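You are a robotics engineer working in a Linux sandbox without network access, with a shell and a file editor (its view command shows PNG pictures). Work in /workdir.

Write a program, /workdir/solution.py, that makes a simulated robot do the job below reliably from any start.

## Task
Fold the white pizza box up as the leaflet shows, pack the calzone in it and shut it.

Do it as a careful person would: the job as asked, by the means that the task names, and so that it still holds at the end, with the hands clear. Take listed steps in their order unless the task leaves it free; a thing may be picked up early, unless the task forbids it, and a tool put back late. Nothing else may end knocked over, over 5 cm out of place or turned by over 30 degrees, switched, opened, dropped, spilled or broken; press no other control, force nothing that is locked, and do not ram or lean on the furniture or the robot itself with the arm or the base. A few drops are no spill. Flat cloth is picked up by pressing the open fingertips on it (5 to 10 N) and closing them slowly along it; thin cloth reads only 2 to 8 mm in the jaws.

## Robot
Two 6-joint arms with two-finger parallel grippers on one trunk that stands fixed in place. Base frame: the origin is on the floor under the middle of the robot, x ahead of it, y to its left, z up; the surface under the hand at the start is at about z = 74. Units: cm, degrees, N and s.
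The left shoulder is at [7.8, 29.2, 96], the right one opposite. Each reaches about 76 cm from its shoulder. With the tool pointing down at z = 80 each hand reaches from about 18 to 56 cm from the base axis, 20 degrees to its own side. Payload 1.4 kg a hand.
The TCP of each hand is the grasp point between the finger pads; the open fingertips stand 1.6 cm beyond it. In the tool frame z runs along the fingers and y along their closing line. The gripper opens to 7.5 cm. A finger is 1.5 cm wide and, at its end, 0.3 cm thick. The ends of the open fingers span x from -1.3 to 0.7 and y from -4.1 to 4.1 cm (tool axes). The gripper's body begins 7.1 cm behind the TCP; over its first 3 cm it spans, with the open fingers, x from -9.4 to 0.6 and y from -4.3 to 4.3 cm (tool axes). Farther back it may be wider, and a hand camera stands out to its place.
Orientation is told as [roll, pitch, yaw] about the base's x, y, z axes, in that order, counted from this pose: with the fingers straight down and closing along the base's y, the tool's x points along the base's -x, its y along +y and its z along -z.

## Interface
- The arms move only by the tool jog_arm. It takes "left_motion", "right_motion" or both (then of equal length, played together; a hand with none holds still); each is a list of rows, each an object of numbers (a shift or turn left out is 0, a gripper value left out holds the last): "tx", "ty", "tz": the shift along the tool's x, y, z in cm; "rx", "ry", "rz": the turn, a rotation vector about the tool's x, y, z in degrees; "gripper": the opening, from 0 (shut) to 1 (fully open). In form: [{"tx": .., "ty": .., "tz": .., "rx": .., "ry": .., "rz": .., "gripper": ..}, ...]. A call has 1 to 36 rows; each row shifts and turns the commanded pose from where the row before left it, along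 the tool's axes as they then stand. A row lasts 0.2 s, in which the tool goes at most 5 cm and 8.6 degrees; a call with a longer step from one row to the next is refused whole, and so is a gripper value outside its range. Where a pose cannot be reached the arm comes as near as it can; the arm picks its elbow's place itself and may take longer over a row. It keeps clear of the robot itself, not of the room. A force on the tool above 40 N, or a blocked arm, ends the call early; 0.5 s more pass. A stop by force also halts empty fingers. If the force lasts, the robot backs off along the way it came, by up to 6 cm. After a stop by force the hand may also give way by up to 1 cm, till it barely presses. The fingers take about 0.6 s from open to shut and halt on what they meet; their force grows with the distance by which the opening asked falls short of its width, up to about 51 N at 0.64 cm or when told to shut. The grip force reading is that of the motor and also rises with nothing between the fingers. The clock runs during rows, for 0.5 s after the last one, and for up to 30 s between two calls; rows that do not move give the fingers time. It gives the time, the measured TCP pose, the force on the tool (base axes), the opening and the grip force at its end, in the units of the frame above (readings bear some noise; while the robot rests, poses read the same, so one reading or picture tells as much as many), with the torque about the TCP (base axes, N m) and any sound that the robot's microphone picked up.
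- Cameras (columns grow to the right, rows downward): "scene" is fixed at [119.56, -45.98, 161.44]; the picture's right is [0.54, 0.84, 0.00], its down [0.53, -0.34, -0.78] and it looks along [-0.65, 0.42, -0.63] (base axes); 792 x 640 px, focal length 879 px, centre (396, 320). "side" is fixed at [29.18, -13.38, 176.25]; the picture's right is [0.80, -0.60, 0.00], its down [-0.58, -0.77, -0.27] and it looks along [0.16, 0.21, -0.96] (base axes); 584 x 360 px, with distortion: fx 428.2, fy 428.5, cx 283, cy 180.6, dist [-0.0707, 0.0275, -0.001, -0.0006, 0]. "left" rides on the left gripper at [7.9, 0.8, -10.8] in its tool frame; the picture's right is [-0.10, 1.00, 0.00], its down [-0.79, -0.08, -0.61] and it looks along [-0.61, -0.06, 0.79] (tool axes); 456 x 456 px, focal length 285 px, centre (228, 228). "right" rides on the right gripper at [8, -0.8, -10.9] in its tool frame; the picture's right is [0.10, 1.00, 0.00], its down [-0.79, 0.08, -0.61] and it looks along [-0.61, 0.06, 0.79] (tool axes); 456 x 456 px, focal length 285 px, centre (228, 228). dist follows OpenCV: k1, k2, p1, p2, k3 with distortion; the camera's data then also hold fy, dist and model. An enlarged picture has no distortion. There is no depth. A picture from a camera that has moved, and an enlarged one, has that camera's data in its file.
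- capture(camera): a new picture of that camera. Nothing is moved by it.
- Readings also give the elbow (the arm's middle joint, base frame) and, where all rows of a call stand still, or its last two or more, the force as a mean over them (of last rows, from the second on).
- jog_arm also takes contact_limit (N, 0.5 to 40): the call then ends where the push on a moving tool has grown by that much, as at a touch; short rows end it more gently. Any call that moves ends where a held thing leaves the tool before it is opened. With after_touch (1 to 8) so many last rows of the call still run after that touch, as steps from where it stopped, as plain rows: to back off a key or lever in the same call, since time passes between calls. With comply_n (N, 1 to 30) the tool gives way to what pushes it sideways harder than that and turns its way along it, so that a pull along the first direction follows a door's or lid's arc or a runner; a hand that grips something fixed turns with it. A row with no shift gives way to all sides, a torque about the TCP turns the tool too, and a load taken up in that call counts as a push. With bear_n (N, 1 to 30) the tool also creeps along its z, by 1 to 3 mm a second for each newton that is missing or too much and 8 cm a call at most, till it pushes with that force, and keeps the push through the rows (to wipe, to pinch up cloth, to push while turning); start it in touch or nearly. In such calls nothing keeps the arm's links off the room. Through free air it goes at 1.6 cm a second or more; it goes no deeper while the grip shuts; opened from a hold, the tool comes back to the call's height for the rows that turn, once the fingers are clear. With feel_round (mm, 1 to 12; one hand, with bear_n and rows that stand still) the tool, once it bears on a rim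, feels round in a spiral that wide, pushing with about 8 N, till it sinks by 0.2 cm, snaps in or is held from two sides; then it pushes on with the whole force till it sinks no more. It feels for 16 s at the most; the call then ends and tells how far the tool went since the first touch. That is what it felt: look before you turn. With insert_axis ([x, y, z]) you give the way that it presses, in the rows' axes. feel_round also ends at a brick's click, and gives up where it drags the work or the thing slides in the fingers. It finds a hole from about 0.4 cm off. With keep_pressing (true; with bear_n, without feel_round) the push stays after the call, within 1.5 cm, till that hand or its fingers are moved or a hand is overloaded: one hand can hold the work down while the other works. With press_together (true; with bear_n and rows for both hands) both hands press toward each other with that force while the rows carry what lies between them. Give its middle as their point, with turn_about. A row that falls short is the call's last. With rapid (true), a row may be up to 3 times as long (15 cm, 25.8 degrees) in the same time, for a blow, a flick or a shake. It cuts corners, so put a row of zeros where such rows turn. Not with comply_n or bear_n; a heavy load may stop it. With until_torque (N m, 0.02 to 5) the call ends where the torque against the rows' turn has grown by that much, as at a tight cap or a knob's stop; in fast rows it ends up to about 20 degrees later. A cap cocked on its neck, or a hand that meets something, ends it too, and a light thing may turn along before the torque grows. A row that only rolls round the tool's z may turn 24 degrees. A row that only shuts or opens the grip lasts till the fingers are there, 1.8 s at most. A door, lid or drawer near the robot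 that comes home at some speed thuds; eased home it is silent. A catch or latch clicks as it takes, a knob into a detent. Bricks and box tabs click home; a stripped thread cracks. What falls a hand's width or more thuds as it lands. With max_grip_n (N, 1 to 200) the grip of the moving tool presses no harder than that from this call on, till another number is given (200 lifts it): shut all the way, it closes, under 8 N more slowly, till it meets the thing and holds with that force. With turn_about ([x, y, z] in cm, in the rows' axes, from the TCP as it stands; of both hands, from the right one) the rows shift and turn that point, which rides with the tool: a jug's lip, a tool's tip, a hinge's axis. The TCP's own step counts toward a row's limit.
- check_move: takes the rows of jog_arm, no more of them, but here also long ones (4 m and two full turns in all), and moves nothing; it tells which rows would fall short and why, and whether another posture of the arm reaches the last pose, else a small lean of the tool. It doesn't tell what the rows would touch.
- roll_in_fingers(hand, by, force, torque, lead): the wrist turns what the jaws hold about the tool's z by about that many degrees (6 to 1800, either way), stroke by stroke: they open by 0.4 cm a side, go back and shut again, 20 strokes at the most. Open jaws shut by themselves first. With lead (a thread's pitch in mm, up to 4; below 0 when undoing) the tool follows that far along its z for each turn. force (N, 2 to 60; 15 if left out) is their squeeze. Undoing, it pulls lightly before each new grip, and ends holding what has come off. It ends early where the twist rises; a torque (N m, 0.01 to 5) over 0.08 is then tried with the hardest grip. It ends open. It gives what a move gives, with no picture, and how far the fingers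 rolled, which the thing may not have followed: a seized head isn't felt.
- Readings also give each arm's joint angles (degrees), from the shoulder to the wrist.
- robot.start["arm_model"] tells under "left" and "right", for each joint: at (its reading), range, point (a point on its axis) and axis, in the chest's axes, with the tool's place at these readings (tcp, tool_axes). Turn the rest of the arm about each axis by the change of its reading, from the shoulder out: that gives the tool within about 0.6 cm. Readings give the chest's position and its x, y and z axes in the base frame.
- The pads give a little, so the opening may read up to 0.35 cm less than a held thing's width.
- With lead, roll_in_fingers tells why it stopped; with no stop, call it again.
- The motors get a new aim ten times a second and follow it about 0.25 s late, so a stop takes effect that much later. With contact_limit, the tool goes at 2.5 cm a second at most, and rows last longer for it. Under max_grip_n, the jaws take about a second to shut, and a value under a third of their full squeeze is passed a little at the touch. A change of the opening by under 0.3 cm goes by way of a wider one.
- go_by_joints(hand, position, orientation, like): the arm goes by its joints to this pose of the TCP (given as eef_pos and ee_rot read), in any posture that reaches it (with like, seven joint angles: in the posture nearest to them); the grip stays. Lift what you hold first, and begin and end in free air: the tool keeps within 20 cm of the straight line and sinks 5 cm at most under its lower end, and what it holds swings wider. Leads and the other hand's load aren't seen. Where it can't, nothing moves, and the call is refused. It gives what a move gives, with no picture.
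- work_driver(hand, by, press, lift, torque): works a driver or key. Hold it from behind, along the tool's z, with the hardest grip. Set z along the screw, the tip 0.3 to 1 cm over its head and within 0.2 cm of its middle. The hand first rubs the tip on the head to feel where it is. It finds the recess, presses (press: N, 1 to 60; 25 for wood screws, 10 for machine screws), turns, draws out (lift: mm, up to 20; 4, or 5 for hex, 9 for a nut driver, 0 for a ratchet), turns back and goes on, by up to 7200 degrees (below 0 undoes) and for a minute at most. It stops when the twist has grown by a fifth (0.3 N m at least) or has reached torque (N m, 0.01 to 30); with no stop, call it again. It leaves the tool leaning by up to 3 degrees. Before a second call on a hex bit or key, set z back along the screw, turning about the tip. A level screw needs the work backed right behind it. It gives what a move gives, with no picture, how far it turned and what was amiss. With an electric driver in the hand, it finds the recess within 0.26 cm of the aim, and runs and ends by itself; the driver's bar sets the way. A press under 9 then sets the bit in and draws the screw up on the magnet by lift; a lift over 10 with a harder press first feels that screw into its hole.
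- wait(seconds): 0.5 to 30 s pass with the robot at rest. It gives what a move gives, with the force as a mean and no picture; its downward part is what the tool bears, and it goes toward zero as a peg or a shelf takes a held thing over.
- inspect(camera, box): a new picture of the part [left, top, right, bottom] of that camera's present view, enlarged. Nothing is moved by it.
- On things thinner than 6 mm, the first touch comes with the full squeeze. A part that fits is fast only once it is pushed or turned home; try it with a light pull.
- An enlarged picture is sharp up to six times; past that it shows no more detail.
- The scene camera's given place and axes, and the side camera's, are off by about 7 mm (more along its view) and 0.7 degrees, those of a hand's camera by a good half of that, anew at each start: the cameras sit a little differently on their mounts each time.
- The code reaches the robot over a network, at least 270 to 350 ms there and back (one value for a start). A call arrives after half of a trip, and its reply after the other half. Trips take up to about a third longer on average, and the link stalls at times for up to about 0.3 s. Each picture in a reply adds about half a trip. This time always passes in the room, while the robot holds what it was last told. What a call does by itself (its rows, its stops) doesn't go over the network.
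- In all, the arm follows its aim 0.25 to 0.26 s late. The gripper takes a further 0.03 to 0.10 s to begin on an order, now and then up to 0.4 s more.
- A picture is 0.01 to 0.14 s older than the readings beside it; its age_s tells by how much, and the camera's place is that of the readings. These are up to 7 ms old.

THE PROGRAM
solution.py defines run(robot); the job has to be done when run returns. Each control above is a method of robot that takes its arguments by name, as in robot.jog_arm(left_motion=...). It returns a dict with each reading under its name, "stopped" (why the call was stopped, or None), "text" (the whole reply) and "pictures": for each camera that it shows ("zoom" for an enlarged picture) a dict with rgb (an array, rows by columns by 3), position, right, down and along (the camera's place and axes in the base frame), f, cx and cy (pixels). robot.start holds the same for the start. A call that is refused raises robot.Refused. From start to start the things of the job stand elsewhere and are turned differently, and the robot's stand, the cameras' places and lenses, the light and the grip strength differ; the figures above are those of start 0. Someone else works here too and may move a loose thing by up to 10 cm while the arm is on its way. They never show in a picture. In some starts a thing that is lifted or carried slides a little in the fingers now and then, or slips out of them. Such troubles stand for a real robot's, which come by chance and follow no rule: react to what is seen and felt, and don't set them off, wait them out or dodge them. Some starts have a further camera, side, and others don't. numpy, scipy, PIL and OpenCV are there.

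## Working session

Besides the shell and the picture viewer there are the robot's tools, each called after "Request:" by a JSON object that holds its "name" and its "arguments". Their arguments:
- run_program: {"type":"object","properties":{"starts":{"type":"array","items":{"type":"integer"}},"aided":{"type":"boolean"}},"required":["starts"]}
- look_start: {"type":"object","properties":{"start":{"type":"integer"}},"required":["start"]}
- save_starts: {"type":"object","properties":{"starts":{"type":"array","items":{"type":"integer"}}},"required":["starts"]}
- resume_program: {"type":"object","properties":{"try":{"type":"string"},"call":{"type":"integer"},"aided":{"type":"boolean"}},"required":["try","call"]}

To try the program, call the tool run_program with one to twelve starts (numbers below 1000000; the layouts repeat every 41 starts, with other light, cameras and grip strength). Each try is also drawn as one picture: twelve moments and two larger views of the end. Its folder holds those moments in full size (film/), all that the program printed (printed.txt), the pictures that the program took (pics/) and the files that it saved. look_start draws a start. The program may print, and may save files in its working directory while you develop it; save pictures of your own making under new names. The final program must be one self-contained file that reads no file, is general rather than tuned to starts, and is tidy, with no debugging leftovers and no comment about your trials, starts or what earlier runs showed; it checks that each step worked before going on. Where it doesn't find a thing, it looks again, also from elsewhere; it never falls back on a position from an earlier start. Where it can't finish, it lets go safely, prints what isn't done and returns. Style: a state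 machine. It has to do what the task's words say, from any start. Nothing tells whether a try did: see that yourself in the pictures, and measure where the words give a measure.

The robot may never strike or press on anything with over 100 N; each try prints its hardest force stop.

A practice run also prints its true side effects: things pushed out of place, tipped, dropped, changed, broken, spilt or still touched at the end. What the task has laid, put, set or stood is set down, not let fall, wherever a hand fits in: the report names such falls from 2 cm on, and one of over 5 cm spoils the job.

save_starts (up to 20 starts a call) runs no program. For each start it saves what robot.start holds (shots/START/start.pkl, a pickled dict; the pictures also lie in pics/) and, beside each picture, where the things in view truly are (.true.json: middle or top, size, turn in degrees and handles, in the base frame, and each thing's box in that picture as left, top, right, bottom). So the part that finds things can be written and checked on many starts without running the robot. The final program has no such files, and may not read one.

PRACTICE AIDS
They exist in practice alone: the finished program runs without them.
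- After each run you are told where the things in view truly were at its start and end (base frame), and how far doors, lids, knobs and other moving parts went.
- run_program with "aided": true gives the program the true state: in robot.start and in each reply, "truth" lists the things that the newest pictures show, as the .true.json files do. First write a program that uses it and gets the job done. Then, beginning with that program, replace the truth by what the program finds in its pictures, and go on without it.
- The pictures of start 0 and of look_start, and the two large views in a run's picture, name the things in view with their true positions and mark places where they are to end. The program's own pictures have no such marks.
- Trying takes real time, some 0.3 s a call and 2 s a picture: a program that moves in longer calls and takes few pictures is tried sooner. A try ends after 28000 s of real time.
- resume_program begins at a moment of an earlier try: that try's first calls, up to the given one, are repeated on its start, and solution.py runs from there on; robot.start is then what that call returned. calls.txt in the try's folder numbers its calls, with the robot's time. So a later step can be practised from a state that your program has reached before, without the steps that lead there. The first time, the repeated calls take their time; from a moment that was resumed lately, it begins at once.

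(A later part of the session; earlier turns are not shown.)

Request:
{"name": "run_program", "arguments": {"starts": [63,42,46,94,52,82], "aided": true}}

```text
start 63: the program ran to its end; ended at 1504 s after 755 calls; force stops 0; side effects: none; picture: runs/074_start63/film.png
truly, at the start (base frame, cm): white pizza box middle [38.5, 2.6, 74.1], turned 48.0 degrees; calzone middle [62.6, -18.0, 76.7], turned -144.0 degrees; white pizza box inside top [38.4, 2.7, 74.3], turned 48.0 degrees; white pizza box back wall middle [29.8, 10.5, 74.1], turned to -0.0 degrees (shut 90.0, open 0.0); white pizza box left front ear middle [39.6, -13.7, 74.1], turned to -0.0 degrees (shut 90.0, open 0.0); white pizza box right back ear middle [37.4, 18.9, 74.1], turned to 0.0 degrees (shut 90.0, open 0.0); white pizza box lid middle [21.4, 18.1, 74.1], turned to 0.0 degrees (shut 90.0, open 0.0); white pizza box left back ear middle [22.2, 2.1, 74.1], turned to 0.0 degrees (shut 90.0, open 0.0); white pizza box right lid wing middle [28.1, 26.0, 74.1], turned to 0.0 degrees (shut 90.0, open 0.0); white pizza box right side middle [46.1, 11.0, 74.1], turned to 0.0 degrees (shut 90.0, open 0.0); white pizza box left side middle [30.9, -5.8, 74.1], turned to 0.0 degrees (shut 90.0, open 0.0); white pizza box left lid wing middle [14.2, 10.7, 74.1], turned to 0.0 degrees (shut 90.0, open 0.0); white pizza box wall top middle [49.5, -7.4, 74.1], turned to -0.0 degrees (shut 90.0, open 0.0); white pizza box front wall middle [47.3, -5.4, 74.1], turned to -0.0 degrees (shut 90.0, open 0.0); white pizza box inner wall middle [51.7, -9.3, 74.1], turned to -0.0 degrees (shut 90.0, open 0.0); white pizza box lid flap middle [13.4, 25.4, 74.1], turned to 0.0 degrees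 (shut 90.0, open 0.0)
truly, at the end (base frame, cm): white pizza box middle [35.4, -10.0, 74.1], turned -6.0 degrees; calzone middle [62.6, -18.0, 76.7], turned -144.0 degrees; white pizza box inside top [35.5, -9.8, 74.3], turned -6.0 degrees; white pizza box inner wall middle [34.4, -19.8, 80.0], turned to 71.9 degrees (shut 90.0, open 0.0); white pizza box wall top middle [34.1, -22.2, 78.8], turned to 34.2 degrees (shut 90.0, open 0.0); white pizza box left front ear middle [28.5, -18.2, 77.0], turned to 88.6 degrees (shut 90.0, open 0.0); white pizza box front wall middle [34.3, -20.7, 76.3], turned to 53.4 degrees (shut 90.0, open 0.0); white pizza box right front ear middle [40.4, -19.5, 77.1], turned to 88.5 degrees (shut 90.0, open 0.0); white pizza box left side middle [26.6, -9.0, 76.8], turned to 85.0 degrees (shut 90.0, open 0.0); white pizza box right side middle [44.3, -11.0, 76.8], turned to 84.4 degrees (shut 90.0, open 0.0); white pizza box left back ear middle [30.5, -0.7, 77.0], turned to 92.6 degrees (shut 90.0, open 0.0); white pizza box right back ear middle [42.5, -1.4, 77.1], turned to 80.1 degrees (shut 90.0, open 0.0); white pizza box back wall middle [36.7, 1.8, 74.2], turned to 0.0 degrees (shut 90.0, open 0.0); white pizza box lid middle [38.0, 13.0, 74.2], turned to -0.1 degrees (shut 90.0, open 0.0); serving board middle [62.6, -17.9, 74.6], turned 126.0 degrees; white pizza box left lid wing middle [27.8, 14.5, 74.2], turned to 0.2 degrees (shut 90.0, open 0.0)
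truly, parts that move: white pizza box back wall turns from 90 (shut) to 0 (open) degrees: -0 at the start, -3 to 0.4 on the way, 0 at the end; white pizza box left front ear turns from 90 (shut) to 0 (open) degrees: -0 at the start, -14.8 to 155.4 on the way, 88.6 at the end; white pizza box right back ear turns from 90 (shut) to 0 (open) degrees: 0 at the start, -12.8 to 156 on the way, 80.1 at the end; white pizza box lid turns from 90 (shut) to 0 (open) degrees: 0 at the start, -1.8 to 0.2 on the way, -0.1 at the end; white pizza box left back ear turns from 90 (shut) to 0 (open) degrees: 0 at the start, -14.8 to 156.6 on the way, 92.6 at the end; white pizza box right lid wing turns from 90 (shut) to 0 (open) degrees: 0 at the start, 0 to 0.1 on the way, 0.1 at the end; white pizza box right side turns from 90 (shut) to 0 (open) degrees: 0 at the start, 0 to 140.8 on the way, 84.4 at the end; white pizza box left side turns from 90 (shut) to 0 (open) degrees: 0 at the start, 0 to 141.8 on the way, 85 at the end

start 42: the program ran to its end; ended at 654 s after 328 calls; force stops 0; side effects: none; picture: runs/074_start42/film.png
truly, at the start (base frame, cm): white pizza box middle [46.9, 19.1, 74.1], turned 75.0 degrees; calzone middle [69.1, -7.4, 76.7], turned 170.0 degrees; white pizza box inside top [46.7, 19.2, 74.3], turned 75.0 degrees; white pizza box right lid wing middle [26.9, 35.2, 74.1], turned to 0.0 degrees (shut 90.0, open 0.0); white pizza box right back ear middle [38.5, 33.1, 74.1], turned to 0.0 degrees (shut 90.0, open 0.0); white pizza box lid flap middle [14.1, 28.0, 74.1], turned to 0.0 degrees (shut 90.0, open 0.0); white pizza box lid middle [24.6, 25.2, 74.1], turned to 0.0 degrees (shut 90.0, open 0.0); white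 pizza box back wall middle [35.5, 22.2, 74.1], turned to -0.0 degrees (shut 90.0, open 0.0); white pizza box right side middle [49.9, 30.1, 74.1], turned to 0.0 degrees (shut 90.0, open 0.0); white pizza box left lid wing middle [21.5, 15.4, 74.1], turned to 0.0 degrees (shut 90.0, open 0.0)
truly, at the end (base frame, cm): white pizza box middle [37.1, 14.4, 74.1], turned 54.0 degrees; calzone middle [69.1, -7.4, 76.7], turned 170.0 degrees; white pizza box inside top [37.0, 14.5, 74.3], turned 54.0 degrees; white pizza box right front ear middle [47.9, 14.4, 77.4], turned to 92.4 degrees (shut 90.0, open 0.0); white pizza box left side middle [31.6, 7.0, 76.8], turned to 78.5 degrees (shut 90.0, open 0.0); white pizza box left back ear middle [21.9, 13.6, 76.7], turned to -8.9 degrees (shut 90.0, open 0.0); white pizza box right side middle [42.6, 21.8, 76.7], turned to 76.6 degrees (shut 90.0, open 0.0); white pizza box back wall middle [27.6, 21.4, 74.2], turned to 0.1 degrees (shut 90.0, open 0.0); white pizza box left front ear middle [40.3, 4.2, 77.3], turned to 94.1 degrees (shut 90.0, open 0.0); white pizza box front wall middle [46.6, 7.4, 74.2], turned to 0.4 degrees (shut 90.0, open 0.0); white pizza box right back ear middle [33.9, 24.7, 77.4], turned to 92.0 degrees (shut 90.0, open 0.0); white pizza box wall top middle [49.0, 5.6, 74.2], turned to 0.2 degrees (shut 90.0, open 0.0); white pizza box inner wall middle [51.2, 4.0, 75.2], turned to 23.1 degrees (shut 90.0, open 0.0); white pizza box lid middle [18.5, 28.1, 74.2], turned to -0.1 degrees (shut 90.0, open 0.0); white pizza box left lid wing middle [12.1, 20.0, 74.2], turned to 0.2 degrees (shut 90.0, open 0.0); white pizza box right lid wing middle [24.3, 36.6, 74.2], turned to 0.2 degrees (shut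 90.0, open 0.0)
truly, parts that move: white pizza box right lid wing turns from 90 (shut) to 0 (open) degrees: 0 at the start, 0 to 0.3 on the way, 0.2 at the end; white pizza box right back ear turns from 90 (shut) to 0 (open) degrees: 0 at the start, -12.7 to 153.8 on the way, 92 at the end; white pizza box lid flap turns from 90 (shut) to 0 (open) degrees: 0 at the start, 0 to 0 on the way, 0 at the end; white pizza box lid turns from 90 (shut) to 0 (open) degrees: 0 at the start, -0.1 to 0 on the way, -0.1 at the end; white pizza box back wall turns from 90 (shut) to 0 (open) degrees: -0 at the start, -0 to 0.1 on the way, 0.1 at the end; white pizza box right side turns from 90 (shut) to 0 (open) degrees: 0 at the start, 0 to 140.8 on the way, 76.6 at the end; white pizza box left lid wing turns from 90 (shut) to 0 (open) degrees: 0 at the start, 0 to 0.3 on the way, 0.2 at the end; white pizza box left back ear turns from 90 (shut) to 0 (open) degrees: 0 at the start, -21.2 to 0.2 on the way, -8.9 at the end

start 46: the program ran to its end; ended at 1698 s after 843 calls; force stops 0; side effects: none; picture: runs/074_start46/film.png
truly, at the start (base frame, cm): white pizza box middle [29.2, 7.2, 74.1], turned 46.0 degrees; calzone middle [66.6, -18.5, 76.7], turned 19.0 degrees; white pizza box inside top [29.1, 7.3, 74.3], turned 46.0 degrees; white pizza box right side middle [37.1, 15.3, 74.1], turned to 0.0 degrees (shut 90.0, open 0.0); white pizza box right back ear middle [28.7, 23.5, 74.1], turned to 0.0 degrees (shut 90.0, open 0.0); white pizza box left front ear middle [29.7, -9.1, 74.1], turned to -0.0 degrees (shut 90.0, open 0.0); white pizza box inner wall middle [41.9, -5.2, 74.1], turned to -0.0 degrees (shut 90.0, open 0.0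); white pizza box wall top middle [39.8, -3.2, 74.1], turned to -0.0 degrees (shut 90.0, open 0.0); white pizza box right front ear middle [45.5, 7.0, 74.1], turned to -0.0 degrees (shut 90.0, open 0.0); white pizza box back wall middle [20.8, 15.5, 74.1], turned to -0.0 degrees (shut 90.0, open 0.0); pizza box leaflet middle [57.9, 22.4, 87.3], turned -42.0 degrees; white pizza box front wall middle [37.7, -1.1, 74.1], turned to -0.0 degrees (shut 90.0, open 0.0); white pizza box right lid wing middle [19.6, 31.0, 74.1], turned to 0.0 degrees (shut 90.0, open 0.0); white pizza box left side middle [21.3, -0.9, 74.1], turned to 0.0 degrees (shut 90.0, open 0.0); white pizza box lid middle [12.7, 23.4, 74.1], turned to 0.0 degrees (shut 90.0, open 0.0); white pizza box left back ear middle [12.9, 7.3, 74.1], turned to 0.0 degrees (shut 90.0, open 0.0)
truly, at the end (base frame, cm): white pizza box middle [34.4, 5.2, 74.1], turned 38.0 degrees; calzone middle [66.6, -18.5, 76.7], turned 19.0 degrees; white pizza box inside top [34.3, 5.3, 74.3], turned 38.0 degrees; white pizza box inner wall middle [43.5, -6.3, 78.2], turned to 76.6 degrees (shut 90.0, open 0.0); white pizza box left front ear middle [35.2, -5.2, 76.9], turned to 93.5 degrees (shut 90.0, open 0.0); white pizza box wall top middle [43.5, -6.3, 75.4], turned to 7.1 degrees (shut 90.0, open 0.0); white pizza box front wall middle [41.7, -4.1, 74.7], turned to 12.7 degrees (shut 90.0, open 0.0); white pizza box right front ear middle [44.5, 2.2, 77.1], turned to 93.8 degrees (shut 90.0, open 0.0); white pizza box left side middle [27.6, -0.2, 76.8], turned to 88.1 degrees (shut 90.0, open 0.0); white pizza box right side middle [41.4, 10.7, 76.8], turned to 83.1 degrees (shut 90.0, open 0.0); white pizza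 box left back ear middle [24.5, 8.4, 76.9], turned to 92.7 degrees (shut 90.0, open 0.0); white pizza box right back ear middle [33.8, 15.8, 77.1], turned to 92.0 degrees (shut 90.0, open 0.0); white pizza box back wall middle [27.1, 14.5, 74.2], turned to 0.1 degrees (shut 90.0, open 0.0); serving board middle [66.6, -18.5, 74.6], turned -71.0 degrees; pizza box leaflet middle [57.9, 22.4, 87.3], turned -42.0 degrees; white pizza box right lid wing middle [27.9, 30.0, 74.2], turned to 0.2 degrees (shut 90.0, open 0.0)
truly, parts that move: white pizza box right side turns from 90 (shut) to 0 (open) degrees: 0 at the start, 0 to 139 on the way, 83.1 at the end; white pizza box right back ear turns from 90 (shut) to 0 (open) degrees: 0 at the start, -9 to 155.2 on the way, 92 at the end; white pizza box left front ear turns from 90 (shut) to 0 (open) degrees: -0 at the start, -27.9 to 156.3 on the way, 93.5 at the end; white pizza box inner wall turns from 90 (shut) to 0 (open) degrees: -0 at the start, -1.2 to 154.8 on the way, 76.6 at the end; white pizza box wall top turns from 90 (shut) to 0 (open) degrees: -0 at the start, -0.7 to 25.6 on the way, 7.1 at the end; white pizza box right front ear turns from 90 (shut) to 0 (open) degrees: -0 at the start, -9 to 156.7 on the way, 93.8 at the end; white pizza box back wall turns from 90 (shut) to 0 (open) degrees: -0 at the start, -1.8 to 0.9 on the way, 0.1 at the end; white pizza box front wall turns from 90 (shut) to 0 (open) degrees: -0 at the start, -0.7 to 95.6 on the way, 12.7 at the end

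start 94: the program ran to its end; ended at 1754 s after 919 calls; force stops 1, the hardest at 40 N; side effects: none; picture: runs/074_start94/film.png
truly, at the start (base frame, cm): white pizza box middle [33.7, 8.3, 74.1], turned 21.0 degrees; calzone middle [60.5, -4.8, 76.7], turned -93.0 degrees; white pizza box inside top [33.7, 8.4, 74.3], turned 21.0 degrees; white pizza box back wall middle [29.5, 19.3, 74.1], turned to -0.0 degrees (shut 90.0, open 0.0); white pizza box left back ear middle [19.0, 15.3, 74.1], turned to 0.0 degrees (shut 90.0, open 0.0); white pizza box lid middle [25.6, 29.9, 74.1], turned to 0.0 degrees (shut 90.0, open 0.0); white pizza box right back ear middle [40.1, 23.3, 74.1], turned to 0.0 degrees (shut 90.0, open 0.0); white pizza box left lid wing middle [15.8, 26.6, 74.1], turned to 0.0 degrees (shut 90.0, open 0.0); white pizza box left side middle [23.1, 4.3, 74.1], turned to -0.0 degrees (shut 90.0, open 0.0); white pizza box right lid wing middle [35.0, 33.9, 74.1], turned to 0.0 degrees (shut 90.0, open 0.0); white pizza box right side middle [44.3, 12.3, 74.1], turned to 0.0 degrees (shut 90.0, open 0.0); white pizza box lid flap middle [21.7, 40.1, 74.1], turned to 0.0 degrees (shut 90.0, open 0.0); white pizza box front wall middle [37.9, -2.8, 74.1], turned to -0.0 degrees (shut 90.0, open 0.0); white pizza box left front ear middle [27.3, -6.7, 74.1], turned to -0.0 degrees (shut 90.0, open 0.0); pizza box leaflet middle [54.4, 37.7, 87.3], turned -47.0 degrees; white pizza box wall top middle [38.9, -5.6, 74.1], turned to -0.0 degrees (shut 90.0, open 0.0)
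truly, at the end (base frame, cm): white pizza box middle [41.9, -10.2, 74.1], turned 0.0 degrees; calzone middle [60.5, -4.8, 76.7], turned -93.0 degrees; white pizza box inside top [41.9, -10.1, 74.3], turned 0.0 degrees; white pizza box inner wall middle [41.9, -23.0, 78.8], turned to 65.1 degrees (shut 90.0, open 0.0); white pizza box left front ear middle [35.8, -19.0, 77.1], turned to 91.1 degrees (shut 90.0, open 0.0); white pizza box wall top middle [41.9, -24.5, 76.4], turned to 41.0 degrees (shut 90.0, open 0.0); white pizza box front wall middle [41.9, -21.9, 75.1], turned to 21.4 degrees (shut 90.0, open 0.0); white pizza box right front ear middle [47.6, -19.0, 76.9], turned to 91.2 degrees (shut 90.0, open 0.0); white pizza box left side middle [32.9, -10.2, 76.8], turned to 83.0 degrees (shut 90.0, open 0.0); white pizza box right side middle [50.6, -10.2, 76.8], turned to 88.8 degrees (shut 90.0, open 0.0); white pizza box left back ear middle [35.8, -1.5, 77.1], turned to 91.0 degrees (shut 90.0, open 0.0); white pizza box right back ear middle [47.6, -1.4, 76.9], turned to 89.9 degrees (shut 90.0, open 0.0); white pizza box back wall middle [41.8, 1.6, 74.2], turned to 0.0 degrees (shut 90.0, open 0.0); serving board middle [60.4, -4.8, 74.6], turned 177.0 degrees; white pizza box left lid wing middle [31.5, 13.2, 74.2], turned to 0.1 degrees (shut 90.0, open 0.0); white pizza box lid middle [41.8, 12.9, 74.2], turned to -0.0 degrees (shut 90.0, open 0.0)
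truly, parts that move: white pizza box back wall turns from 90 (shut) to 0 (open) degrees: -0 at the start, -7.2 to 5.3 on the way, 0 at the end; white pizza box left back ear turns from 90 (shut) to 0 (open) degrees: 0 at the start, -8.6 to 154 on the way, 91 at the end; white pizza box lid turns from 90 (shut) to 0 (open) degrees: 0 at the start, -0.3 to 5.6 on the way, -0 at the end; white pizza box right back ear turns from 90 (shut) to 0 (open) degrees: 0 at the start, -32.2 to 152.9 on the way, 89.9 at the end; white pizza box left lid wing turns from 90 (shut) to 0 (open) degrees: 0 at the start, 0 to 0.3 on the way, 0.1 at the end; white pizza box left side turns from 90 (shut) to 0 (open) degrees: -0 at the start, -0 to 138.8 on the way, 83 at the end; white pizza box right lid wing turns from 90 (shut) to 0 (open) degrees: 0 at the start, 0 to 0.1 on the way, 0.1 at the end; white pizza box right side turns from 90 (shut) to 0 (open) degrees: 0 at the start, 0 to 147.8 on the way, 88.8 at the end

start 52: the program ran to its end; ended at 1626 s after 840 calls; force stops 0; side effects: none; picture: runs/074_start52/film.png
truly, at the start (base frame, cm): white pizza box middle [48.7, 18.7, 74.1], turned -17.0 degrees; calzone middle [59.5, -19.1, 76.7], turned 72.0 degrees; white pizza box inside top [48.7, 18.8, 74.3], turned -17.0 degrees; white pizza box left lid wing middle [45.6, 44.1, 74.1], turned to 0.0 degrees (shut 90.0, open 0.0); white pizza box left back ear middle [41.2, 33.2, 74.1], turned to 0.0 degrees (shut 90.0, open 0.0); white pizza box left side middle [37.8, 21.9, 74.1], turned to 0.0 degrees (shut 90.0, open 0.0); white pizza box lid middle [55.3, 40.8, 74.1], turned to 0.0 degrees (shut 90.0, open 0.0); white pizza box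 back wall middle [52.1, 30.0, 74.1], turned to -0.0 degrees (shut 90.0, open 0.0); white pizza box lid flap middle [58.4, 51.2, 74.1], turned to 0.0 degrees (shut 90.0, open 0.0); serving board middle [59.5, -19.1, 74.6], turned -18.0 degrees
truly, at the end (base frame, cm): white pizza box middle [37.4, 15.4, 74.1], turned -30.0 degrees; calzone middle [59.5, -19.1, 76.7], turned 72.0 degrees; white pizza box inside top [37.5, 15.6, 74.3], turned -30.0 degrees; white pizza box inner wall middle [31.0, 4.5, 79.0], turned to 91.5 degrees (shut 90.0, open 0.0); white pizza box left front ear middle [28.1, 11.0, 76.9], turned to 95.6 degrees (shut 90.0, open 0.0); white pizza box wall top middle [30.3, 3.2, 76.8], turned to 11.8 degrees (shut 90.0, open 0.0); white pizza box front wall middle [31.6, 5.5, 75.4], turned to 27.7 degrees (shut 90.0, open 0.0); white pizza box right front ear middle [38.3, 5.0, 77.1], turned to 95.1 degrees (shut 90.0, open 0.0); white pizza box left side middle [29.9, 19.8, 76.8], turned to 88.2 degrees (shut 90.0, open 0.0); white pizza box right side middle [45.1, 10.9, 76.8], turned to 84.9 degrees (shut 90.0, open 0.0); white pizza box left back ear middle [36.8, 25.9, 76.9], turned to 91.0 degrees (shut 90.0, open 0.0); white pizza box right back ear middle [47.0, 20.1, 77.1], turned to 89.4 degrees (shut 90.0, open 0.0); white pizza box back wall middle [43.4, 25.6, 74.2], turned to 0.1 degrees (shut 90.0, open 0.0); serving board middle [59.5, -19.1, 74.6], turned -18.0 degrees; white pizza box left lid wing middle [40.4, 40.9, 74.2], turned to 0.1 degrees (shut 90.0, open 0.0)
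truly, parts that move: white pizza box left lid wing turns from 90 (shut) to 0 (open) degrees: 0 at the start, 0 to 0.3 on the way, 0.1 at the end; white pizza box left back ear turns from 90 (shut) to 0 (open) degrees: 0 at the start, -27.9 to 154 on the way, 91 at the end; white pizza box left side turns from 90 (shut) to 0 (open) degrees: 0 at the start, 0 to 146.7 on the way, 88.2 at the end; white pizza box lid turns from 90 (shut) to 0 (open) degrees: 0 at the start, -0.3 to 5.5 on the way, -0.1 at the end; white pizza box back wall turns from 90 (shut) to 0 (open) degrees: -0 at the start, -7 to 7 on the way, 0.1 at the end; white pizza box lid flap turns from 90 (shut) to 0 (open) degrees: 0 at the start, 0 to 0 on the way, -0 at the end; white pizza box left front ear turns from 90 (shut) to 0 (open) degrees: -0 at the start, -27.9 to 157.7 on the way, 95.6 at the end; white pizza box front wall turns from 90 (shut) to 0 (open) degrees: -0 at the start, -0.1 to 108.3 on the way, 27.7 at the end

start 82: the program ran to its end; ended at 1520 s after 796 calls; force stops 0; side effects: none; picture: runs/074_start82/film.png
truly, at the start (base frame, cm): white pizza box middle [35.4, 15.1, 74.1], turned 70.0 degrees; calzone middle [58.7, -9.1, 76.7], turned -80.0 degrees; white pizza box inside top [35.2, 15.1, 74.3], turned 70.0 degrees; white pizza box right back ear middle [28.2, 29.7, 74.1], turned to 0.0 degrees (shut 90.0, open 0.0); white pizza box right side middle [39.3, 25.7, 74.1], turned to 0.0 degrees (shut 90.0, open 0.0); white pizza box back wall middle [24.3, 19.2, 74.1], turned to -0.0 degrees (shut 90.0, open 0.0); white pizza box right lid wing middle [16.9, 32.8, 74.1], turned to 0.0 degrees (shut 90.0, open 0.0); white pizza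 box lid middle [13.7, 23.0, 74.1], turned to 0.0 degrees (shut 90.0, open 0.0); white pizza box right front ear middle [50.3, 21.6, 74.1], turned to -0.0 degrees (shut 90.0, open 0.0); white pizza box left back ear middle [20.4, 8.5, 74.1], turned to 0.0 degrees (shut 90.0, open 0.0); white pizza box left side middle [31.5, 4.5, 74.1], turned to 0.0 degrees (shut 90.0, open 0.0); white pizza box front wall middle [46.5, 11.0, 74.1], turned to -0.0 degrees (shut 90.0, open 0.0); pizza box leaflet middle [56.5, 37.6, 87.3], turned -55.0 degrees; white pizza box wall top middle [49.3, 10.0, 74.1], turned to -0.0 degrees (shut 90.0, open 0.0); white pizza box left lid wing middle [9.8, 13.5, 74.1], turned to 0.0 degrees (shut 90.0, open 0.0); white pizza box inner wall middle [52.0, 9.0, 74.1], turned to -0.0 degrees (shut 90.0, open 0.0)
truly, at the end (base frame, cm): white pizza box middle [32.0, -1.6, 74.1], turned -7.0 degrees; calzone middle [58.7, -9.1, 76.7], turned -80.0 degrees; white pizza box inside top [32.0, -1.4, 74.3], turned -7.0 degrees; white pizza box inner wall middle [30.7, -11.5, 80.0], turned to 71.9 degrees (shut 90.0, open 0.0); white pizza box wall top middle [30.4, -13.9, 78.7], turned to 34.2 degrees (shut 90.0, open 0.0); white pizza box right front ear middle [36.7, -11.0, 76.9], turned to 91.4 degrees (shut 90.0, open 0.0); white pizza box front wall middle [30.6, -12.3, 76.3], turned to 52.2 degrees (shut 90.0, open 0.0); white pizza box left front ear middle [24.9, -9.4, 77.1], turned to 92.4 degrees (shut 90.0, open 0.0); white pizza box right side middle [40.7, -2.7, 76.8], turned to 87.2 degrees (shut 90.0, open 0.0); white pizza box left side middle [23.2, -0.4, 76.8], turned to 84.8 degrees (shut 90.0, open 0.0); white pizza box right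 back ear middle [38.9, 6.2, 76.9], turned to 93.4 degrees (shut 90.0, open 0.0); white pizza box left back ear middle [27.2, 7.9, 77.1], turned to 91.7 degrees (shut 90.0, open 0.0); white pizza box back wall middle [33.5, 10.1, 74.2], turned to 0.1 degrees (shut 90.0, open 0.0); serving board middle [58.7, -9.1, 74.6], turned -170.0 degrees; white pizza box lid middle [35.0, 21.3, 74.2], turned to -0.1 degrees (shut 90.0, open 0.0); white pizza box right lid wing middle [45.2, 20.4, 74.2], turned to 0.0 degrees (shut 90.0, open 0.0)
truly, parts that move: white pizza box right back ear turns from 90 (shut) to 0 (open) degrees: 0 at the start, -25 to 157.4 on the way, 93.4 at the end; white pizza box right side turns from 90 (shut) to 0 (open) degrees: 0 at the start, 0 to 145.2 on the way, 87.2 at the end; white pizza box back wall turns from 90 (shut) to 0 (open) degrees: -0 at the start, -3.4 to 0.2 on the way, 0.1 at the end; white pizza box right lid wing turns from 90 (shut) to 0 (open) degrees: 0 at the start, 0 to 0.1 on the way, 0 at the end; white pizza box lid turns from 90 (shut) to 0 (open) degrees: 0 at the start, -2.5 to 0.2 on the way, -0.1 at the end; white pizza box right front ear turns from 90 (shut) to 0 (open) degrees: -0 at the start, -25 to 155.7 on the way, 91.4 at the end; white pizza box left back ear turns from 90 (shut) to 0 (open) degrees: 0 at the start, -14.2 to 154.5 on the way, 91.7 at the end; white pizza box left side turns from 90 (shut) to 0 (open) degrees: 0 at the start, 0 to 141.5 on the way, 84.8 at the end
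```

```bash
cd /workdir; wc -l runs/074*/log.txt; for d in runs/074*; do echo $d; grep -E "^#|END" $d/log.txt | tail -2; done
```

```text
   91 runs/074_start42/log.txt
  121 runs/074_start46/log.txt
  130 runs/074_start52/log.txt
  105 runs/074_start63/log.txt
  106 runs/074_start82/log.txt
  131 runs/074_start94/log.txt
  684 total
runs/074_start42
#328 t628 cpu38 FOLD_EARS
END t628 cpu43 calls 328 pics 124
runs/074_start46
#786 t1587 cpu49 ROLL_FRONT
END t1698 cpu53 calls 843 pics 216
runs/074_start52
#773 t1508 cpu50 ROLL_FRONT
END t1626 cpu54 calls 840 pics 222
runs/074_start63
#678 t1354 cpu41 ROLL_FRONT
END t1503 cpu44 calls 755 pics 180
runs/074_start82
#733 t1409 cpu43 ROLL_FRONT
END t1520 cpu46 calls 796 pics 194
runs/074_start94
#911 t1743 cpu60 RECOVER
END t1754 cpu61 calls 919 pics 216
```

```bash
cd /workdir; f(){ sed -e 's/; the commanded pose is now the measured one//' -e 's/ cpu[0-9]*//' $1 | tr '\n' ' ' | sed -e 's/ #/\n#/g' -e 's/  */ /g' | cut -c1-${2:-330}; }; declare -f f > fn.sh; f runs/074_start63/log.txt; f runs/074_start82/log.txt | grep -A9 RAISE_FRONT
```

```text
#0 t0 SURVEY calibrate box (38.6 2.6 48.1) leaf [ 52.3 40.25 -44.22] board [ 62.05 -17.6 37.5 ] edge None
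#8 t7 CALIBRATE crease_front box (38.8 3.0 48.9) leaf [ 51.85 41.15 -44.22] board [ 62.5 -16.7 37.5] edge (46, np.float64(13.6)) gauge [0.31 0.45 1.24] scene (0.2 -0.5 0.1 1.2 0.6 0.1) side (0.1 -0.3 1.0 0.1 0.3 -0.3) left (0.0 0.2 -0.1 0.1 0.1 0.1 1.7 0.2 0.4 0.9 0.5 -1.2 0.0 0.0 -0.1 0.7 -0.5 -0.0) right (-0.3 -0.0 -0.1 -0.4 -
#42 t94 CREASE_FRONT aim 1v err(0.1 -0.1 -0.8) r c1.6 z(0.3 0.0 -0.9) d(-0.1 -0.3 -0.0) look 4v box(38.8 3.0 48.2) iw=13
#52 t122 CREASE_FRONT aim 1v r c1.6 z(0.3 0.0 -0.9) d(-0.2 0.1 -0.0) look 4v box(38.5 3.3 48.1) iw=23
#62 t144 CREASE_FRONT
#62 t144 RAISE_SIDES goal (38.5 9.3 36.1) 0s slide aim 1v err(-0.2 -0.3 0.1) l c0.0 z(0.0 0.0 -1.0) d(-0.3 -0.2 0.0) look 4v box(38.5 7.9 43.3) aim 1v err(-0.0 -0.4 -0.1) l c0.0 z(0.1 0.0 -1.0) d(0.1 -0.5 0.0) look 4v box(38.5 7.7 42.9) ls=12
#85 t191 RAISE_SIDES aim 1v err(0.1 -0.4 -0.1) l c0.0 z(0.1 0.0 -1.0) d(0.2 -0.5 0.0) look 4v box(38.4 7.7 42.9) ls=26
#95 t213 RAISE_SIDES aim 1v l c0.0 z(0.0 0.0 -1.0) d(-0.3 -0.3 -0.0) aim 1v r c0.7 z(0.4 0.1 -0.9) d(0.2 0.0 -0.0) look 4v box(38.4 7.7 42.8) ls=85
#124 t277 RAISE_SIDES aim 1v err(-0.4 -0.0 -0.1) l c0.1 z(-0.1 0.0 -1.0) d(-0.3 0.1 -0.0) look 4v box(38.6 7.8 43.1) rs=12
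#135 t303 RAISE_SIDES aim 1v err(-0.3 0.0 -0.1) l c0.1 z(-0.1 0.0 -1.0) d(-0.3 0.1 0.0) look 4v box(37.9 7.4 42.3) rs=22
#145 t325 RAISE_SIDES aim 3v r c0.3 z(0.3 0.0 -0.9) d(-0.1 0.0 -0.0) aim 1v l c0.5 z(-0.3 -0.3 -0.9) d(-0.1 0.0 0.0) look 4v box(37.9 7.4 42.2) rs=84
#179 t397 RAISE_SIDES
#179 t397 FOLD_EARS aim 1v err(-0.0 -0.3 -0.0) l c0.3 z(0.0 -0.3 -0.9) d(-0.1 -0.2 -0.0) aim 1v err(0.0 0.3 -0.4) r c0.8 z(0.2 0.2 -1.0) d(0.0 0.3 -0.0) look 4v box(38.1 7.2 42.3) ls=74 lfe=93
#210 t457 FOLD_EARS aim 1v r c0.3 z(0.2 0.3 -0.9) d(-0.2 0.2 0.0) aim 1v l c1.7 z(0.0 -0.3 -1.0) d(-0.4 0.4 -0.1) look 4v Ers+9 box(37.9 7.4 42.3) rs=72 rbe=94
#240 t514 FOLD_EARS goal (31.9 4.4 12.3) 2s carry aim 1v err(0.3 0.6 -2.0) Ers+7 l c0.1 z(-0.2 -0.2 -1.0) d(0.3 0.6 0.0) look 4v box(32.8 4.9 13.0) rs=81 aim 1v err(-0.2 -0.4 0.2) l c0.3 z(-0.1 -0.3 -0.9) d(-0.2 -0.4 0.1) aim 1v Eiw+4 r c1.9 z(0.1 0.5 -0.9) d(0.2 0.1 -0.1) look 4v box(32.9 4.8 12.9) rs=74 rfe=92
#278 t592 FOLD_EARS goal (35.9 -10.2 -29.1) 2s carry aim 1v err(0.5 -0.4 0.1) r c3.4 z(-0.2 0.6 -0.7) d(0.4 -0.2 0.0) look 4v box(35.6 -9.9 -28.8) aim 1v err(0.4 0.1 0.1) r c0.3 z(0.0 0.0 -1.0) d(0.3 0.2 0.0) aim 1v l c0.9 z(0.2 -0.4 -0.9) d(-0.4 -0.1 0.0) look 4v box(35.6 -10.0 -28.7) lbe=94
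#316 t676 FOLD_EARS
#316 t676 RAISE_FRONT aim 1v err(0.3 -0.2 -0.1) Eiw+4 l c0.4 z(0.2 -0.3 -0.9) d(0.0 -0.3 0.1) aim 1v err(0.6 0.1 -0.0) r c1.4 z(0.0 0.3 -1.0) d(0.7 0.2 -0.0) look 7v err(0.3 -0.1 -0.3) Efw+43 Eiw+82 BAD box(35.7 -10.0 -28.6) fw=51 wt=3 iw=41 ls=76
#353 t749 RAISE_FRONT
#353 t749 ROLL_FRONT aim 1v err(0.1 -0.4 -0.4) l c0.6 z(0.2 -0.3 -0.9) d(0.1 -0.5 0.1) aim 3v r c0.0 z(-0.0 0.5 -0.9) d(0.1 -0.1 0.0) look 7v err(0.3 -0.2 -0.3) box(35.6 -11.1 -32.5) fw=54 wt=34 iw=72 ls=85 lfe=89 rs=84 rfe=89
#413 t858 ROLL_FRONT aim 1v l c0.4 z(0.2 -0.3 -0.9) d(-0.1 -0.1 0.2) aim 1v err(0.6 -0.1 0.1) r c0.2 z(-0.2 0.5 -0.9) d(0.4 0.2 -0.1) look 7v err(0.3 -0.2 -0.2) box(34.2 -12.4 -34.8) fw=53 iw=72 rbe=80
#471 t974 ROLL_FRONT goal (37.2 -9.4 -16.8) 0s carry aim 1v err(0.6 -0.2 0.2) r c0.0 z(0.1 0.0 -1.0) d(0.2 0.0 -0.0) look 4v err(0.3 -0.0 -0.5) Erfe-4 box(36.9 -9.3 -17.4) aim 1v Erfe-4 l c0.4 z(0.1 -0.3 -0.9) d(-0.2 -0.2 0.1) aim 1v err(0.6 0.2 -0.0) Erfe-4 r c0.2 z(-0.2 0.5 -0.9) d(0.6 0.6 0.0) look 7v err(0.3 -0.2 -0.4) box(3
#548 t1122 ROLL_FRONT aim 1v l c0.5 z(0.1 -0.3 -0.9) d(-0.1 -0.1 0.2) aim 1v err(0.5 -0.0 0.1) r c0.0 z(0.0 0.5 -0.9) d(0.3 0.3 0.0) look 7v err(0.3 -0.2 -0.4) box(36.5 -11.7 -18.1) fw=53 iw=72
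#613 t1237 ROLL_FRONT aim 1v err(0.3 -0.1 0.3) l c0.5 z(0.1 -0.3 -0.9) d(-0.1 0.0 0.1) aim 1v err(0.6 0.1 0.3) r c0.0 z(0.0 0.5 -0.9) d(0.5 0.3 0.0) look 7v err(0.3 -0.2 -0.7) box(35.9 -13.2 -17.2) fw=53 iw=72
#678 t1354 ROLL_FRONT goal (35.9 -7.2 -5.2) 0s carry aim 1v err(0.6 -0.2 -0.1) r c0.0 z(0.1 0.0 -1.0) d(0.3 -0.0 -0.0) look 4v box(35.8 -7.5 -6.3) aim 1v l c0.3 z(0.0 -0.3 -0.9) d(0.0 -0.3 0.1) aim 1v err(0.3 0.1 -0.1) r c0.0 z(0.0 0.5 -0.9) d(0.2 0.1 0.0) look 7v err(0.3 -0.2 -0.5) box(36.0 -9.8 -5.5) fw=53 iw=72 STOPPED END t1
#376 t788 RAISE_FRONT aim 1v err(0.3 -0.2 -0.4) l c0.1 z(0.0 0.0 -1.0) d(-0.1 -0.2 0.0) aim 1v err(0.6 0.3 0.2) r c0.5 z(0.2 0.4 -0.9) d(0.4 0.4 -0.0) look 7v err(0.4 -0.1 -0.3) Efw+14 Eiw+30 BAD box(31.8 0.6 -5.1) fw=44 iw=48
#426 t875 RAISE_FRONT
#426 t875 ROLL_FRONT aim 1v err(0.6 -0.2 -0.2) l c1.1 z(0.0 -0.3 -0.9) d(0.6 -0.2 0.1) aim 1v err(0.9 0.2 -0.1) r c0.0 z(-0.0 0.5 -0.9) d(0.8 0.2 0.0) look 7v err(0.5 -0.2 -0.3) box(31.9 0.3 -5.5) fw=52 wt=34 iw=72 ls=85 lfe=89 rs=87 rfe=89
#480 t978 ROLL_FRONT aim 1v err(0.7 -0.2 -0.2) l c0.8 z(0.0 -0.3 -0.9) d(0.2 -0.1 0.0) aim 1v err(0.5 0.2 0.6) r c0.0 z(0.0 0.5 -0.9) d(0.2 0.5 -0.0) look 7v err(0.5 -0.2 -0.0) box(32.1 -0.9 -4.9) fw=52 iw=72
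#544 t1086 ROLL_FRONT aim 1v err(0.6 -0.2 -0.1) l c0.6 z(0.0 -0.3 -0.9) d(0.1 -0.2 0.1) aim 1v err(0.8 0.0 0.7) r c0.2 z(-0.2 0.5 -0.9) d(0.4 0.5 0.0) look 7v err(0.6 -0.1 0.1) box(32.2 -0.9 -5.0) fw=52 iw=72
#606 t1194 ROLL_FRONT aim 1v err(0.7 -0.2 -0.1) l c0.5 z(0.0 -0.3 -0.9) d(0.1 -0.2 0.2) aim 1v err(0.7 0.2 1.0) r c0.2 z(-0.2 0.5 -0.9) d(0.2 0.7 -0.0) look 7v err(0.6 -0.2 0.2) box(32.1 -1.0 -5.3) fw=52 iw=72 lfe=93
#670 t1304 ROLL_FRONT aim 1v err(0.6 -0.3 -0.1) l c0.5 z(0.0 -0.3 -0.9) d(0.1 -0.3 0.2) aim 1v err(0.7 0.1 1.0) r c0.2 z(-0.2 0.5 -0.9) d(0.3 0.6 -0.0) look 7v err(0.6 -0.1 0.2) box(32.2 -1.0 -5.6) fw=52 iw=72 rfe=93
#733 t1409 ROLL_FRONT aim 1v err(0.7 -0.1 0.4) l c0.5 z(0.0 -0.3 -0.9) d(0.2 -0.1 0.1) aim 1v err(0.6 0.4 0.9) r c0.2 z(-0.2 0.5 -0.9) d(0.2 0.5 -0.0) look 7v err(0.6 -0.1 0.1) box(32.2 -1.0 -6.0) fw=52 iw=72 STOPPED END t1520 calls 796 pics 194 
```

```bash
cd /workdir; . fn.sh; for n in 46 94 52; do echo == $n; f runs/074_start$n/log.txt 900| grep -A20 -m1 RAISE_FRONT | sed -e 's/aim [0-9]v//g' -e 's/err([^)]*)//g' -e 's/ d([^)]*)//g' -e 's/  */ /g' | cut -c1-250; done; f runs/074_start42/log.txt 420| tail -3; cat mockA.txt | sed -e 's/ [a-z]*:[0-4]\b//g' | cut -c1-260
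```

```text
== 46
#412 t886 RAISE_FRONT l c0.0 z(0.0 0.0 -1.0) r c1.4 z(0.2 0.2 -1.0) look 7v box(33.7 5.0 37.2) fw=51 wt=4 iw=36
#454 t968 RAISE_FRONT
#454 t968 ROLL_FRONT l c0.6 z(-0.2 -0.3 -0.9) Eiw-5 r c0.2 z(0.2 0.5 -0.9) look 7v Efw+43 Eiw+15 Ers-10 Erfe+4 Erbe+4 BAD box(34.0 5.1 38.0) fw=55 iw=72 ls=88 lfe=90 rs=83 rfe=89
#520 t1105 ROLL_FRONT l c0.6 z(-0.2 -0.3 -0.9) r c0.2 z(0.2 0.5 -0.9) look 7v Efw-4 box(34.1 5.0 37.7) fw=25 iw=81 lfe=86 rfe=85
#587 t1222 ROLL_FRONT Efw-4 l c0.5 z(-0.2 -0.3 -0.9) r c0.2 z(0.2 0.5 -0.9) look 7v Efw-4 box(34.2 4.9 37.8) fw=24 iw=86
#656 t1354 ROLL_FRONT Efw-4 l c0.6 z(-0.2 -0.3 -0.9) r c0.2 z(0.2 0.5 -0.9) look 7v Efw-4 box(34.2 5.0 38.0) fw=21 iw=93 lfe=89 rfe=89
#722 t1472 ROLL_FRONT Efw-4 l c0.6 z(-0.2 -0.3 -0.9) Eiw-5 r c0.2 z(0.2 0.5 -0.9) look 7v Efw-4 box(34.3 4.9 38.0) fw=13 wt=7 iw=75 lfe=94 rfe=92
#786 t1587 ROLL_FRONT Efw-5 l c0.6 z(-0.2 -0.3 -0.9) r c0.3 z(0.2 0.5 -0.9) look 7v Efw-4 box(34.4 4.9 38.0) fw=13 iw=77 STOPPED END t1698 calls 843 pics 216 
== 94
#520 t1021 RAISE_FRONT l c0.4 z(0.2 -0.2 -0.9) r c0.5 z(0.2 0.4 -0.9) look 7v Efw+10 Eiw+44 BAD box(41.6 -8.9 0.0) fw=58 wt=14 iw=22 ls=68 rs=72
#563 t1102 RAISE_FRONT
#563 t1102 ROLL_FRONT l c0.5 z(0.2 -0.2 -0.9) r c0.0 z(-0.0 0.5 -0.9) look 7v Efw+17 Eiw+45 BAD box(41.6 -8.8 0.1) fw=75 wt=31 iw=23 ls=75 rs=77
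#626 t1216 ROLL_FRONT Efw+16 BAD l c0.5 z(0.3 0.0 -0.9) r c0.0 z(0.0 0.5 -0.9) !! 655 ['stopped in row 2 (right hand): the held thing left the tool'] !! 656 ['stopped in row 1 (right hand): the held thing left the tool'] look 7v Elfe+26 BAD box(41.5 
#689 t1333 ROLL_FRONT l c0.5 z(-0.0 -0.3 -0.9) r c0.0 z(0.0 0.5 -0.9) look 7v box(41.6 -10.0 0.9) fw=22 wt=41 iw=62 rfe=93
#755 t1458 ROLL_FRONT l c0.5 z(-0.0 -0.3 -0.9) r c0.0 z(-0.0 0.5 -0.9) look 7v box(41.7 -10.0 0.9) fw=22 iw=65
#822 t1587 ROLL_FRONT l c0.5 z(-0.0 -0.3 -0.9) r c0.0 z(-0.0 0.5 -0.9) look 7v box(41.7 -10.1 0.8) fw=14 wt=32 iw=50 rfe=75
#884 t1703 ROLL_FRONT l c0.5 z(-0.0 -0.3 -0.9) r c0.0 z(0.0 0.5 -0.9) !! 911 ['stopped in row 1 (right hand): the force on the tool passed its limit at 40 N (the readings are from after the stop)'] Trouble while rolling the inner wall in and latching
#911 t1743 RECOVER look 5v Eiw-5 Erfe-16 BAD box(41.8 -10.1 0.7) fw=21 wt=41 iw=65 rfe=91 STOPPED END t1754 calls 919 pics 216 
== 52
#514 t1044 RAISE_FRONT l c0.0 z(0.0 0.0 -1.0) r c1.4 z(-0.2 0.4 -0.9) look 7v Efw-4 box(37.6 15.1 -28.4) fw=59 iw=27 ls=71 rs=68
#561 t1125 RAISE_FRONT
#561 t1125 ROLL_FRONT Efw-4 l c0.4 z(0.2 -0.3 -0.9) Efw-4 r c0.2 z(0.0 0.5 -0.9) !! 580 ['stopped in row 2 (right hand): the held thing left the tool'] !! 581 ['stopped in row 2 (right hand): the held thing left the tool'] !! 584 ['stopped in row 1 (
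#616 t1238 ROLL_FRONT Efw-4 l c0.4 z(0.2 -0.3 -0.9) Efw-4 r c0.0 z(0.0 0.5 -0.9) Trouble while rolling the inner wall in and latching it: the box is not as it was
#622 t1254 RECOVER look 4v box(38.2 16.1 -29.8) 
#627 t1257 ROLL_FRONT l c0.4 z(0.2 -0.3 -0.9) r c0.3 z(-0.0 0.5 -0.9) Trouble while rolling the inner wall in and latching it: the box is not as it was
#633 t1266 RECOVER look 4v box(38.0 16.3 -30.0) 
#638 t1270 ROLL_FRONT l c0.5 z(0.3 -0.1 -0.9) r c0.6 z(-0.2 0.5 -0.9) look 7v Efw-4 Elfe+6 box(38.0 16.1 -29.9) fw=56 iw=93 ls=88 lfe=88 rs=85
#706 t1393 ROLL_FRONT Elfe+5 l c0.3 z(0.2 -0.3 -0.9) Elfe+5 r c0.0 z(-0.0 0.5 -0.9) look 7v Efw-4 box(37.6 15.7 -29.8) fw=14 wt=8 iw=73 lfe=96 rfe=83
#773 t1508 ROLL_FRONT Efw-4 l c0.6 z(0.2 -0.3 -0.9) Efw-4 r c0.2 z(-0.2 0.5 -0.9) look 7v Efw-4 box(37.6 15.7 -30.0) fw=28 wt=12 iw=92 rfe=95 STOPPED END t1626 calls 840 pics 222 
#324 t628 FOLD_EARS goal (31.3 11.6 -18.5) 3s carry Trouble while folding the ears in: no clear way for the right arm
#324 t628 RECOVER look 4v Eiw+4 Elbe+9 box(37.3 14.7 53.4) 
#328 t628 FOLD_EARS goal (49.3 11.7 89.4) 4s carry Trouble while folding the ears in: no clear way for the right arm STOPPED END t628 calls 328 pics 124 
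2 cpu 22 sim 909 calls 390 [38,5,40 2s] S [32,5,4 2s] Cl [38,-1,4 2s] Cl [44,-16,4 3s] Cr [44,-16,28 0s] Cr [44,-10,16 1s] Cr <DONE>
4 cpu 37 sim 1092 calls 463 [49,29,-37 0s] S [49,17,-13 4s] S [46,38,-55 1s] Cl [40,32,-55 1s] Cl [40,20,-55 2s] Cl [43,14,11 1s] Cl [40,-4,-25 4s] Cl [40,17,-37 1s] Cl [40,-1,-25 7s] Cl [46,5,35 0s] Cl [64,5,83 1s] Cl [55,8,101 1s] Cl [49,8,137 2s] Cl <DONE>
6 cpu 19 sim 951 calls 400 [31,13,51 0s] S rfe:5 [43,10,81 2s] Cl [37,10,27 1s] Cl [37,4,15 0s] Cl [43,4,27 0s] Cl [52,7,57 2s] Cr [40,13,21 2s] Cl <DONE>
7 cpu 27 sim 954 calls 401 [34,10,54 0s] S [46,10,102 3s] Cl <folding the ears in: no clear way for the right arm> [46,10,78 2s] Cl <folding the ears in: no clear way for the right arm> [46,4,84 2s] Cr [34,10,36 2s] Cl [34,-2,12 0s] Cl [37,-8,0 0s] Cr [37,-8,-
8 cpu 15 sim 908 calls 390 [32,8,48 0s] S [47,14,102 2s] Cl [32,2,144 1s] Cl [32,14,-168 0s] Cl llw:5 [32,20,-156 0s] Cl <DONE>
9 cpu 47 sim 1149 calls 474 [51,24,3 0s] S [51,24,51 0s] S [48,18,63 0s] Cl [48,6,87 3s] Cl [48,18,15 2s] Cl [42,18,-21 2s] Cl [42,12,-9 0s] Cl [39,-3,-15 2s] Cl [39,21,-21 0s] Cl [48,6,-3 10s] Cl [48,6,45 0s] Cl [60,18,87 1s] Cl [54,18,99 5s] Cl [45,9,141 9s]
11 cpu 32 sim 1018 calls 421 [49,19,31 0s] S [43,19,43 0s] Cl [43,13,7 4s] Cl [37,13,-5 2s] Cl [37,-5,-17 3s] Cl [37,13,-29 0s] Cl [43,1,-17 7s] Cl [43,1,31 0s] Cr [49,1,43 0s] Cr [43,1,31 2s] Cr <DONE>
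13 cpu 10 sim 387 calls 150 [37,22,50 0s] S [37,19,68 1s] Cl [46,13,98 1s] Cl <folding the ears in: no clear way for the right arm> [43,16,86 1s] Cl <folding the ears in: no clear way for the right arm> [46,13,98 1s] Cl <folding the ears in: no clear way for t
14 cpu 42 sim 799 calls 335 [39,7,57 0s] S [39,7,9 5s] Cl [33,7,-3 3s] Cl lf:5 [42,-2,15 0s] Cr [48,-8,15 3s] Cr [42,-8,27 0s] Cr <packing the calzone: there is no place for the box where the arms reach it> <packing the calzone: there is no place for the box w
15 cpu 25 sim 1028 calls 432 [46,16,44 0s] S lbe:5 [46,16,20 0s] Cl [43,16,-22 2s] Cl [43,10,-10 0s] Cl [40,-2,-10 2s] Cl [40,16,-22 0s] Cl [40,4,-22 7s] Cl [46,1,32 0s] Cr [52,7,32 1s] Cl rlw:5 <DONE>
16 cpu 23 sim 928 calls 386 [35,22,-29 0s] S rs:5 [35,10,19 5s] Cl [35,-2,19 3s] Cl [35,-2,-5 0s] Cl [32,-5,-23 2s] Cr [38,-2,19 0s] Cr <DONE>
17 cpu 5 sim 339 calls 127 [27,18,79 0s] S [36,18,73 0s] Cl rbe:5 <folding the ears in: there is no place for the box where the arms reach it> <folding the ears in: there is no place for the box where the arms reach it> <folding the ears in: there is no place 
18 cpu 31 sim 983 calls 413 [43,18,-42 0s] S [49,18,-30 6s] Cl [37,18,-6 2s] Cl [55,-3,42 6s] Cl [61,-3,30 0s] Cl [61,-9,42 0s] Cl [52,3,12 4s] Cr Cl <DONE>
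19 cpu 20 sim 913 calls 382 [33,14,21 0s] Cl [30,20,9 3s] Cl [36,-7,-3 2s] Cl [39,-13,-15 2s] Cr [33,-7,9 0s] Cr [39,-7,-3 1s] Cl <DONE>
20 cpu 18 sim 912 calls 377 rbe:7 rfe:7 [36,6,26 1s] Cl [33,6,-22 1s] Cl [39,-3,20 2s] Cr [39,3,8 0s] Cr [30,6,-28 2s] Cr llw:6 [42,-6,26 0s] Cr <DONE>
21 cpu 26 sim 933 calls 405 [39,6,53 0s] S [39,12,41 0s] S [33,12,5 4s] Cl [33,12,-19 1s] Cl [36,0,5 3s] Cr [42,0,17 0s] Cl [54,6,29 4s] Cl [48,6,41 0s] Cl <DONE>
22 cpu 24 sim 906 calls 387 [38,9,60 0s] S [32,3,6 2s] Cl [32,-3,18 1s] Cl [32,-6,-24 2s] Cr [32,-3,-6 1s] Cr [38,-3,6 0s] Cr [50,-3,30 4s] Cr [42,-9,30 1s] Cr <DONE>
23 cpu 26 sim 947 calls 404 [32,14,33 0s] S [32,14,57 2s] S [44,8,81 2s] Cl [32,17,21 2s] Cl [32,29,21 0s] Cl [32,-4,15 4s] Cl [32,-4,-9 0s] Cr [32,-10,-21 1s] Cr rlw:5 [32,-10,3 0s] Cr <DONE>
24 cpu 20 sim 907 calls 380 [39,7,29 1s] S [39,-5,5 2s] Cl [45,-11,5 3s] Cr [39,-11,17 0s] Cr [39,-5,5 1s] Cr <DONE>
25 cpu 22 sim 941 calls 384 [33,8,7 3s] Cl [33,8,-17 0s] Cl [39,-1,7 2s] Cr [39,-4,-11 4s] Cl [36,-1,19 0s] Cl [36,5,7 1s] Cl <DONE>
26 cpu 7 sim 258 calls 99 [31,16,63 0s] S <folding the ears in: no clear way for the right arm> <folding the ears in: no clear way for the right arm> <folding the ears in: no clear way for the right arm>
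27 cpu 22 sim 996 calls 417 [24,15,57 0s] S [30,15,69 0s] S [36,15,33 1s] Cl [39,15,81 1s] Cl lbe:8 [30,12,27 1s] Cl [30,0,3 0s] Cl [30,-3,-15 0s] Cr [30,0,-33 1s] Cr [30,-3,-3 0s] Cr rlw:10 [30,0,-21 1s] Cr [30,3,-3 1s] Cr <DONE>
28 cpu 20 sim 945 calls 392 [30,14,63 0s] S [30,20,75 0s] S rfe:7 [36,17,39 1s] Cl [33,2,-15 3s] Cl [42,-7,9 1s] Cr [54,-7,33 3s] Cr <DONE>
29 cpu 14 sim 857 calls 362 rfe:5 [31,-6,-23 2s] Cl [37,-3,19 0s] Cr <DONE>
```

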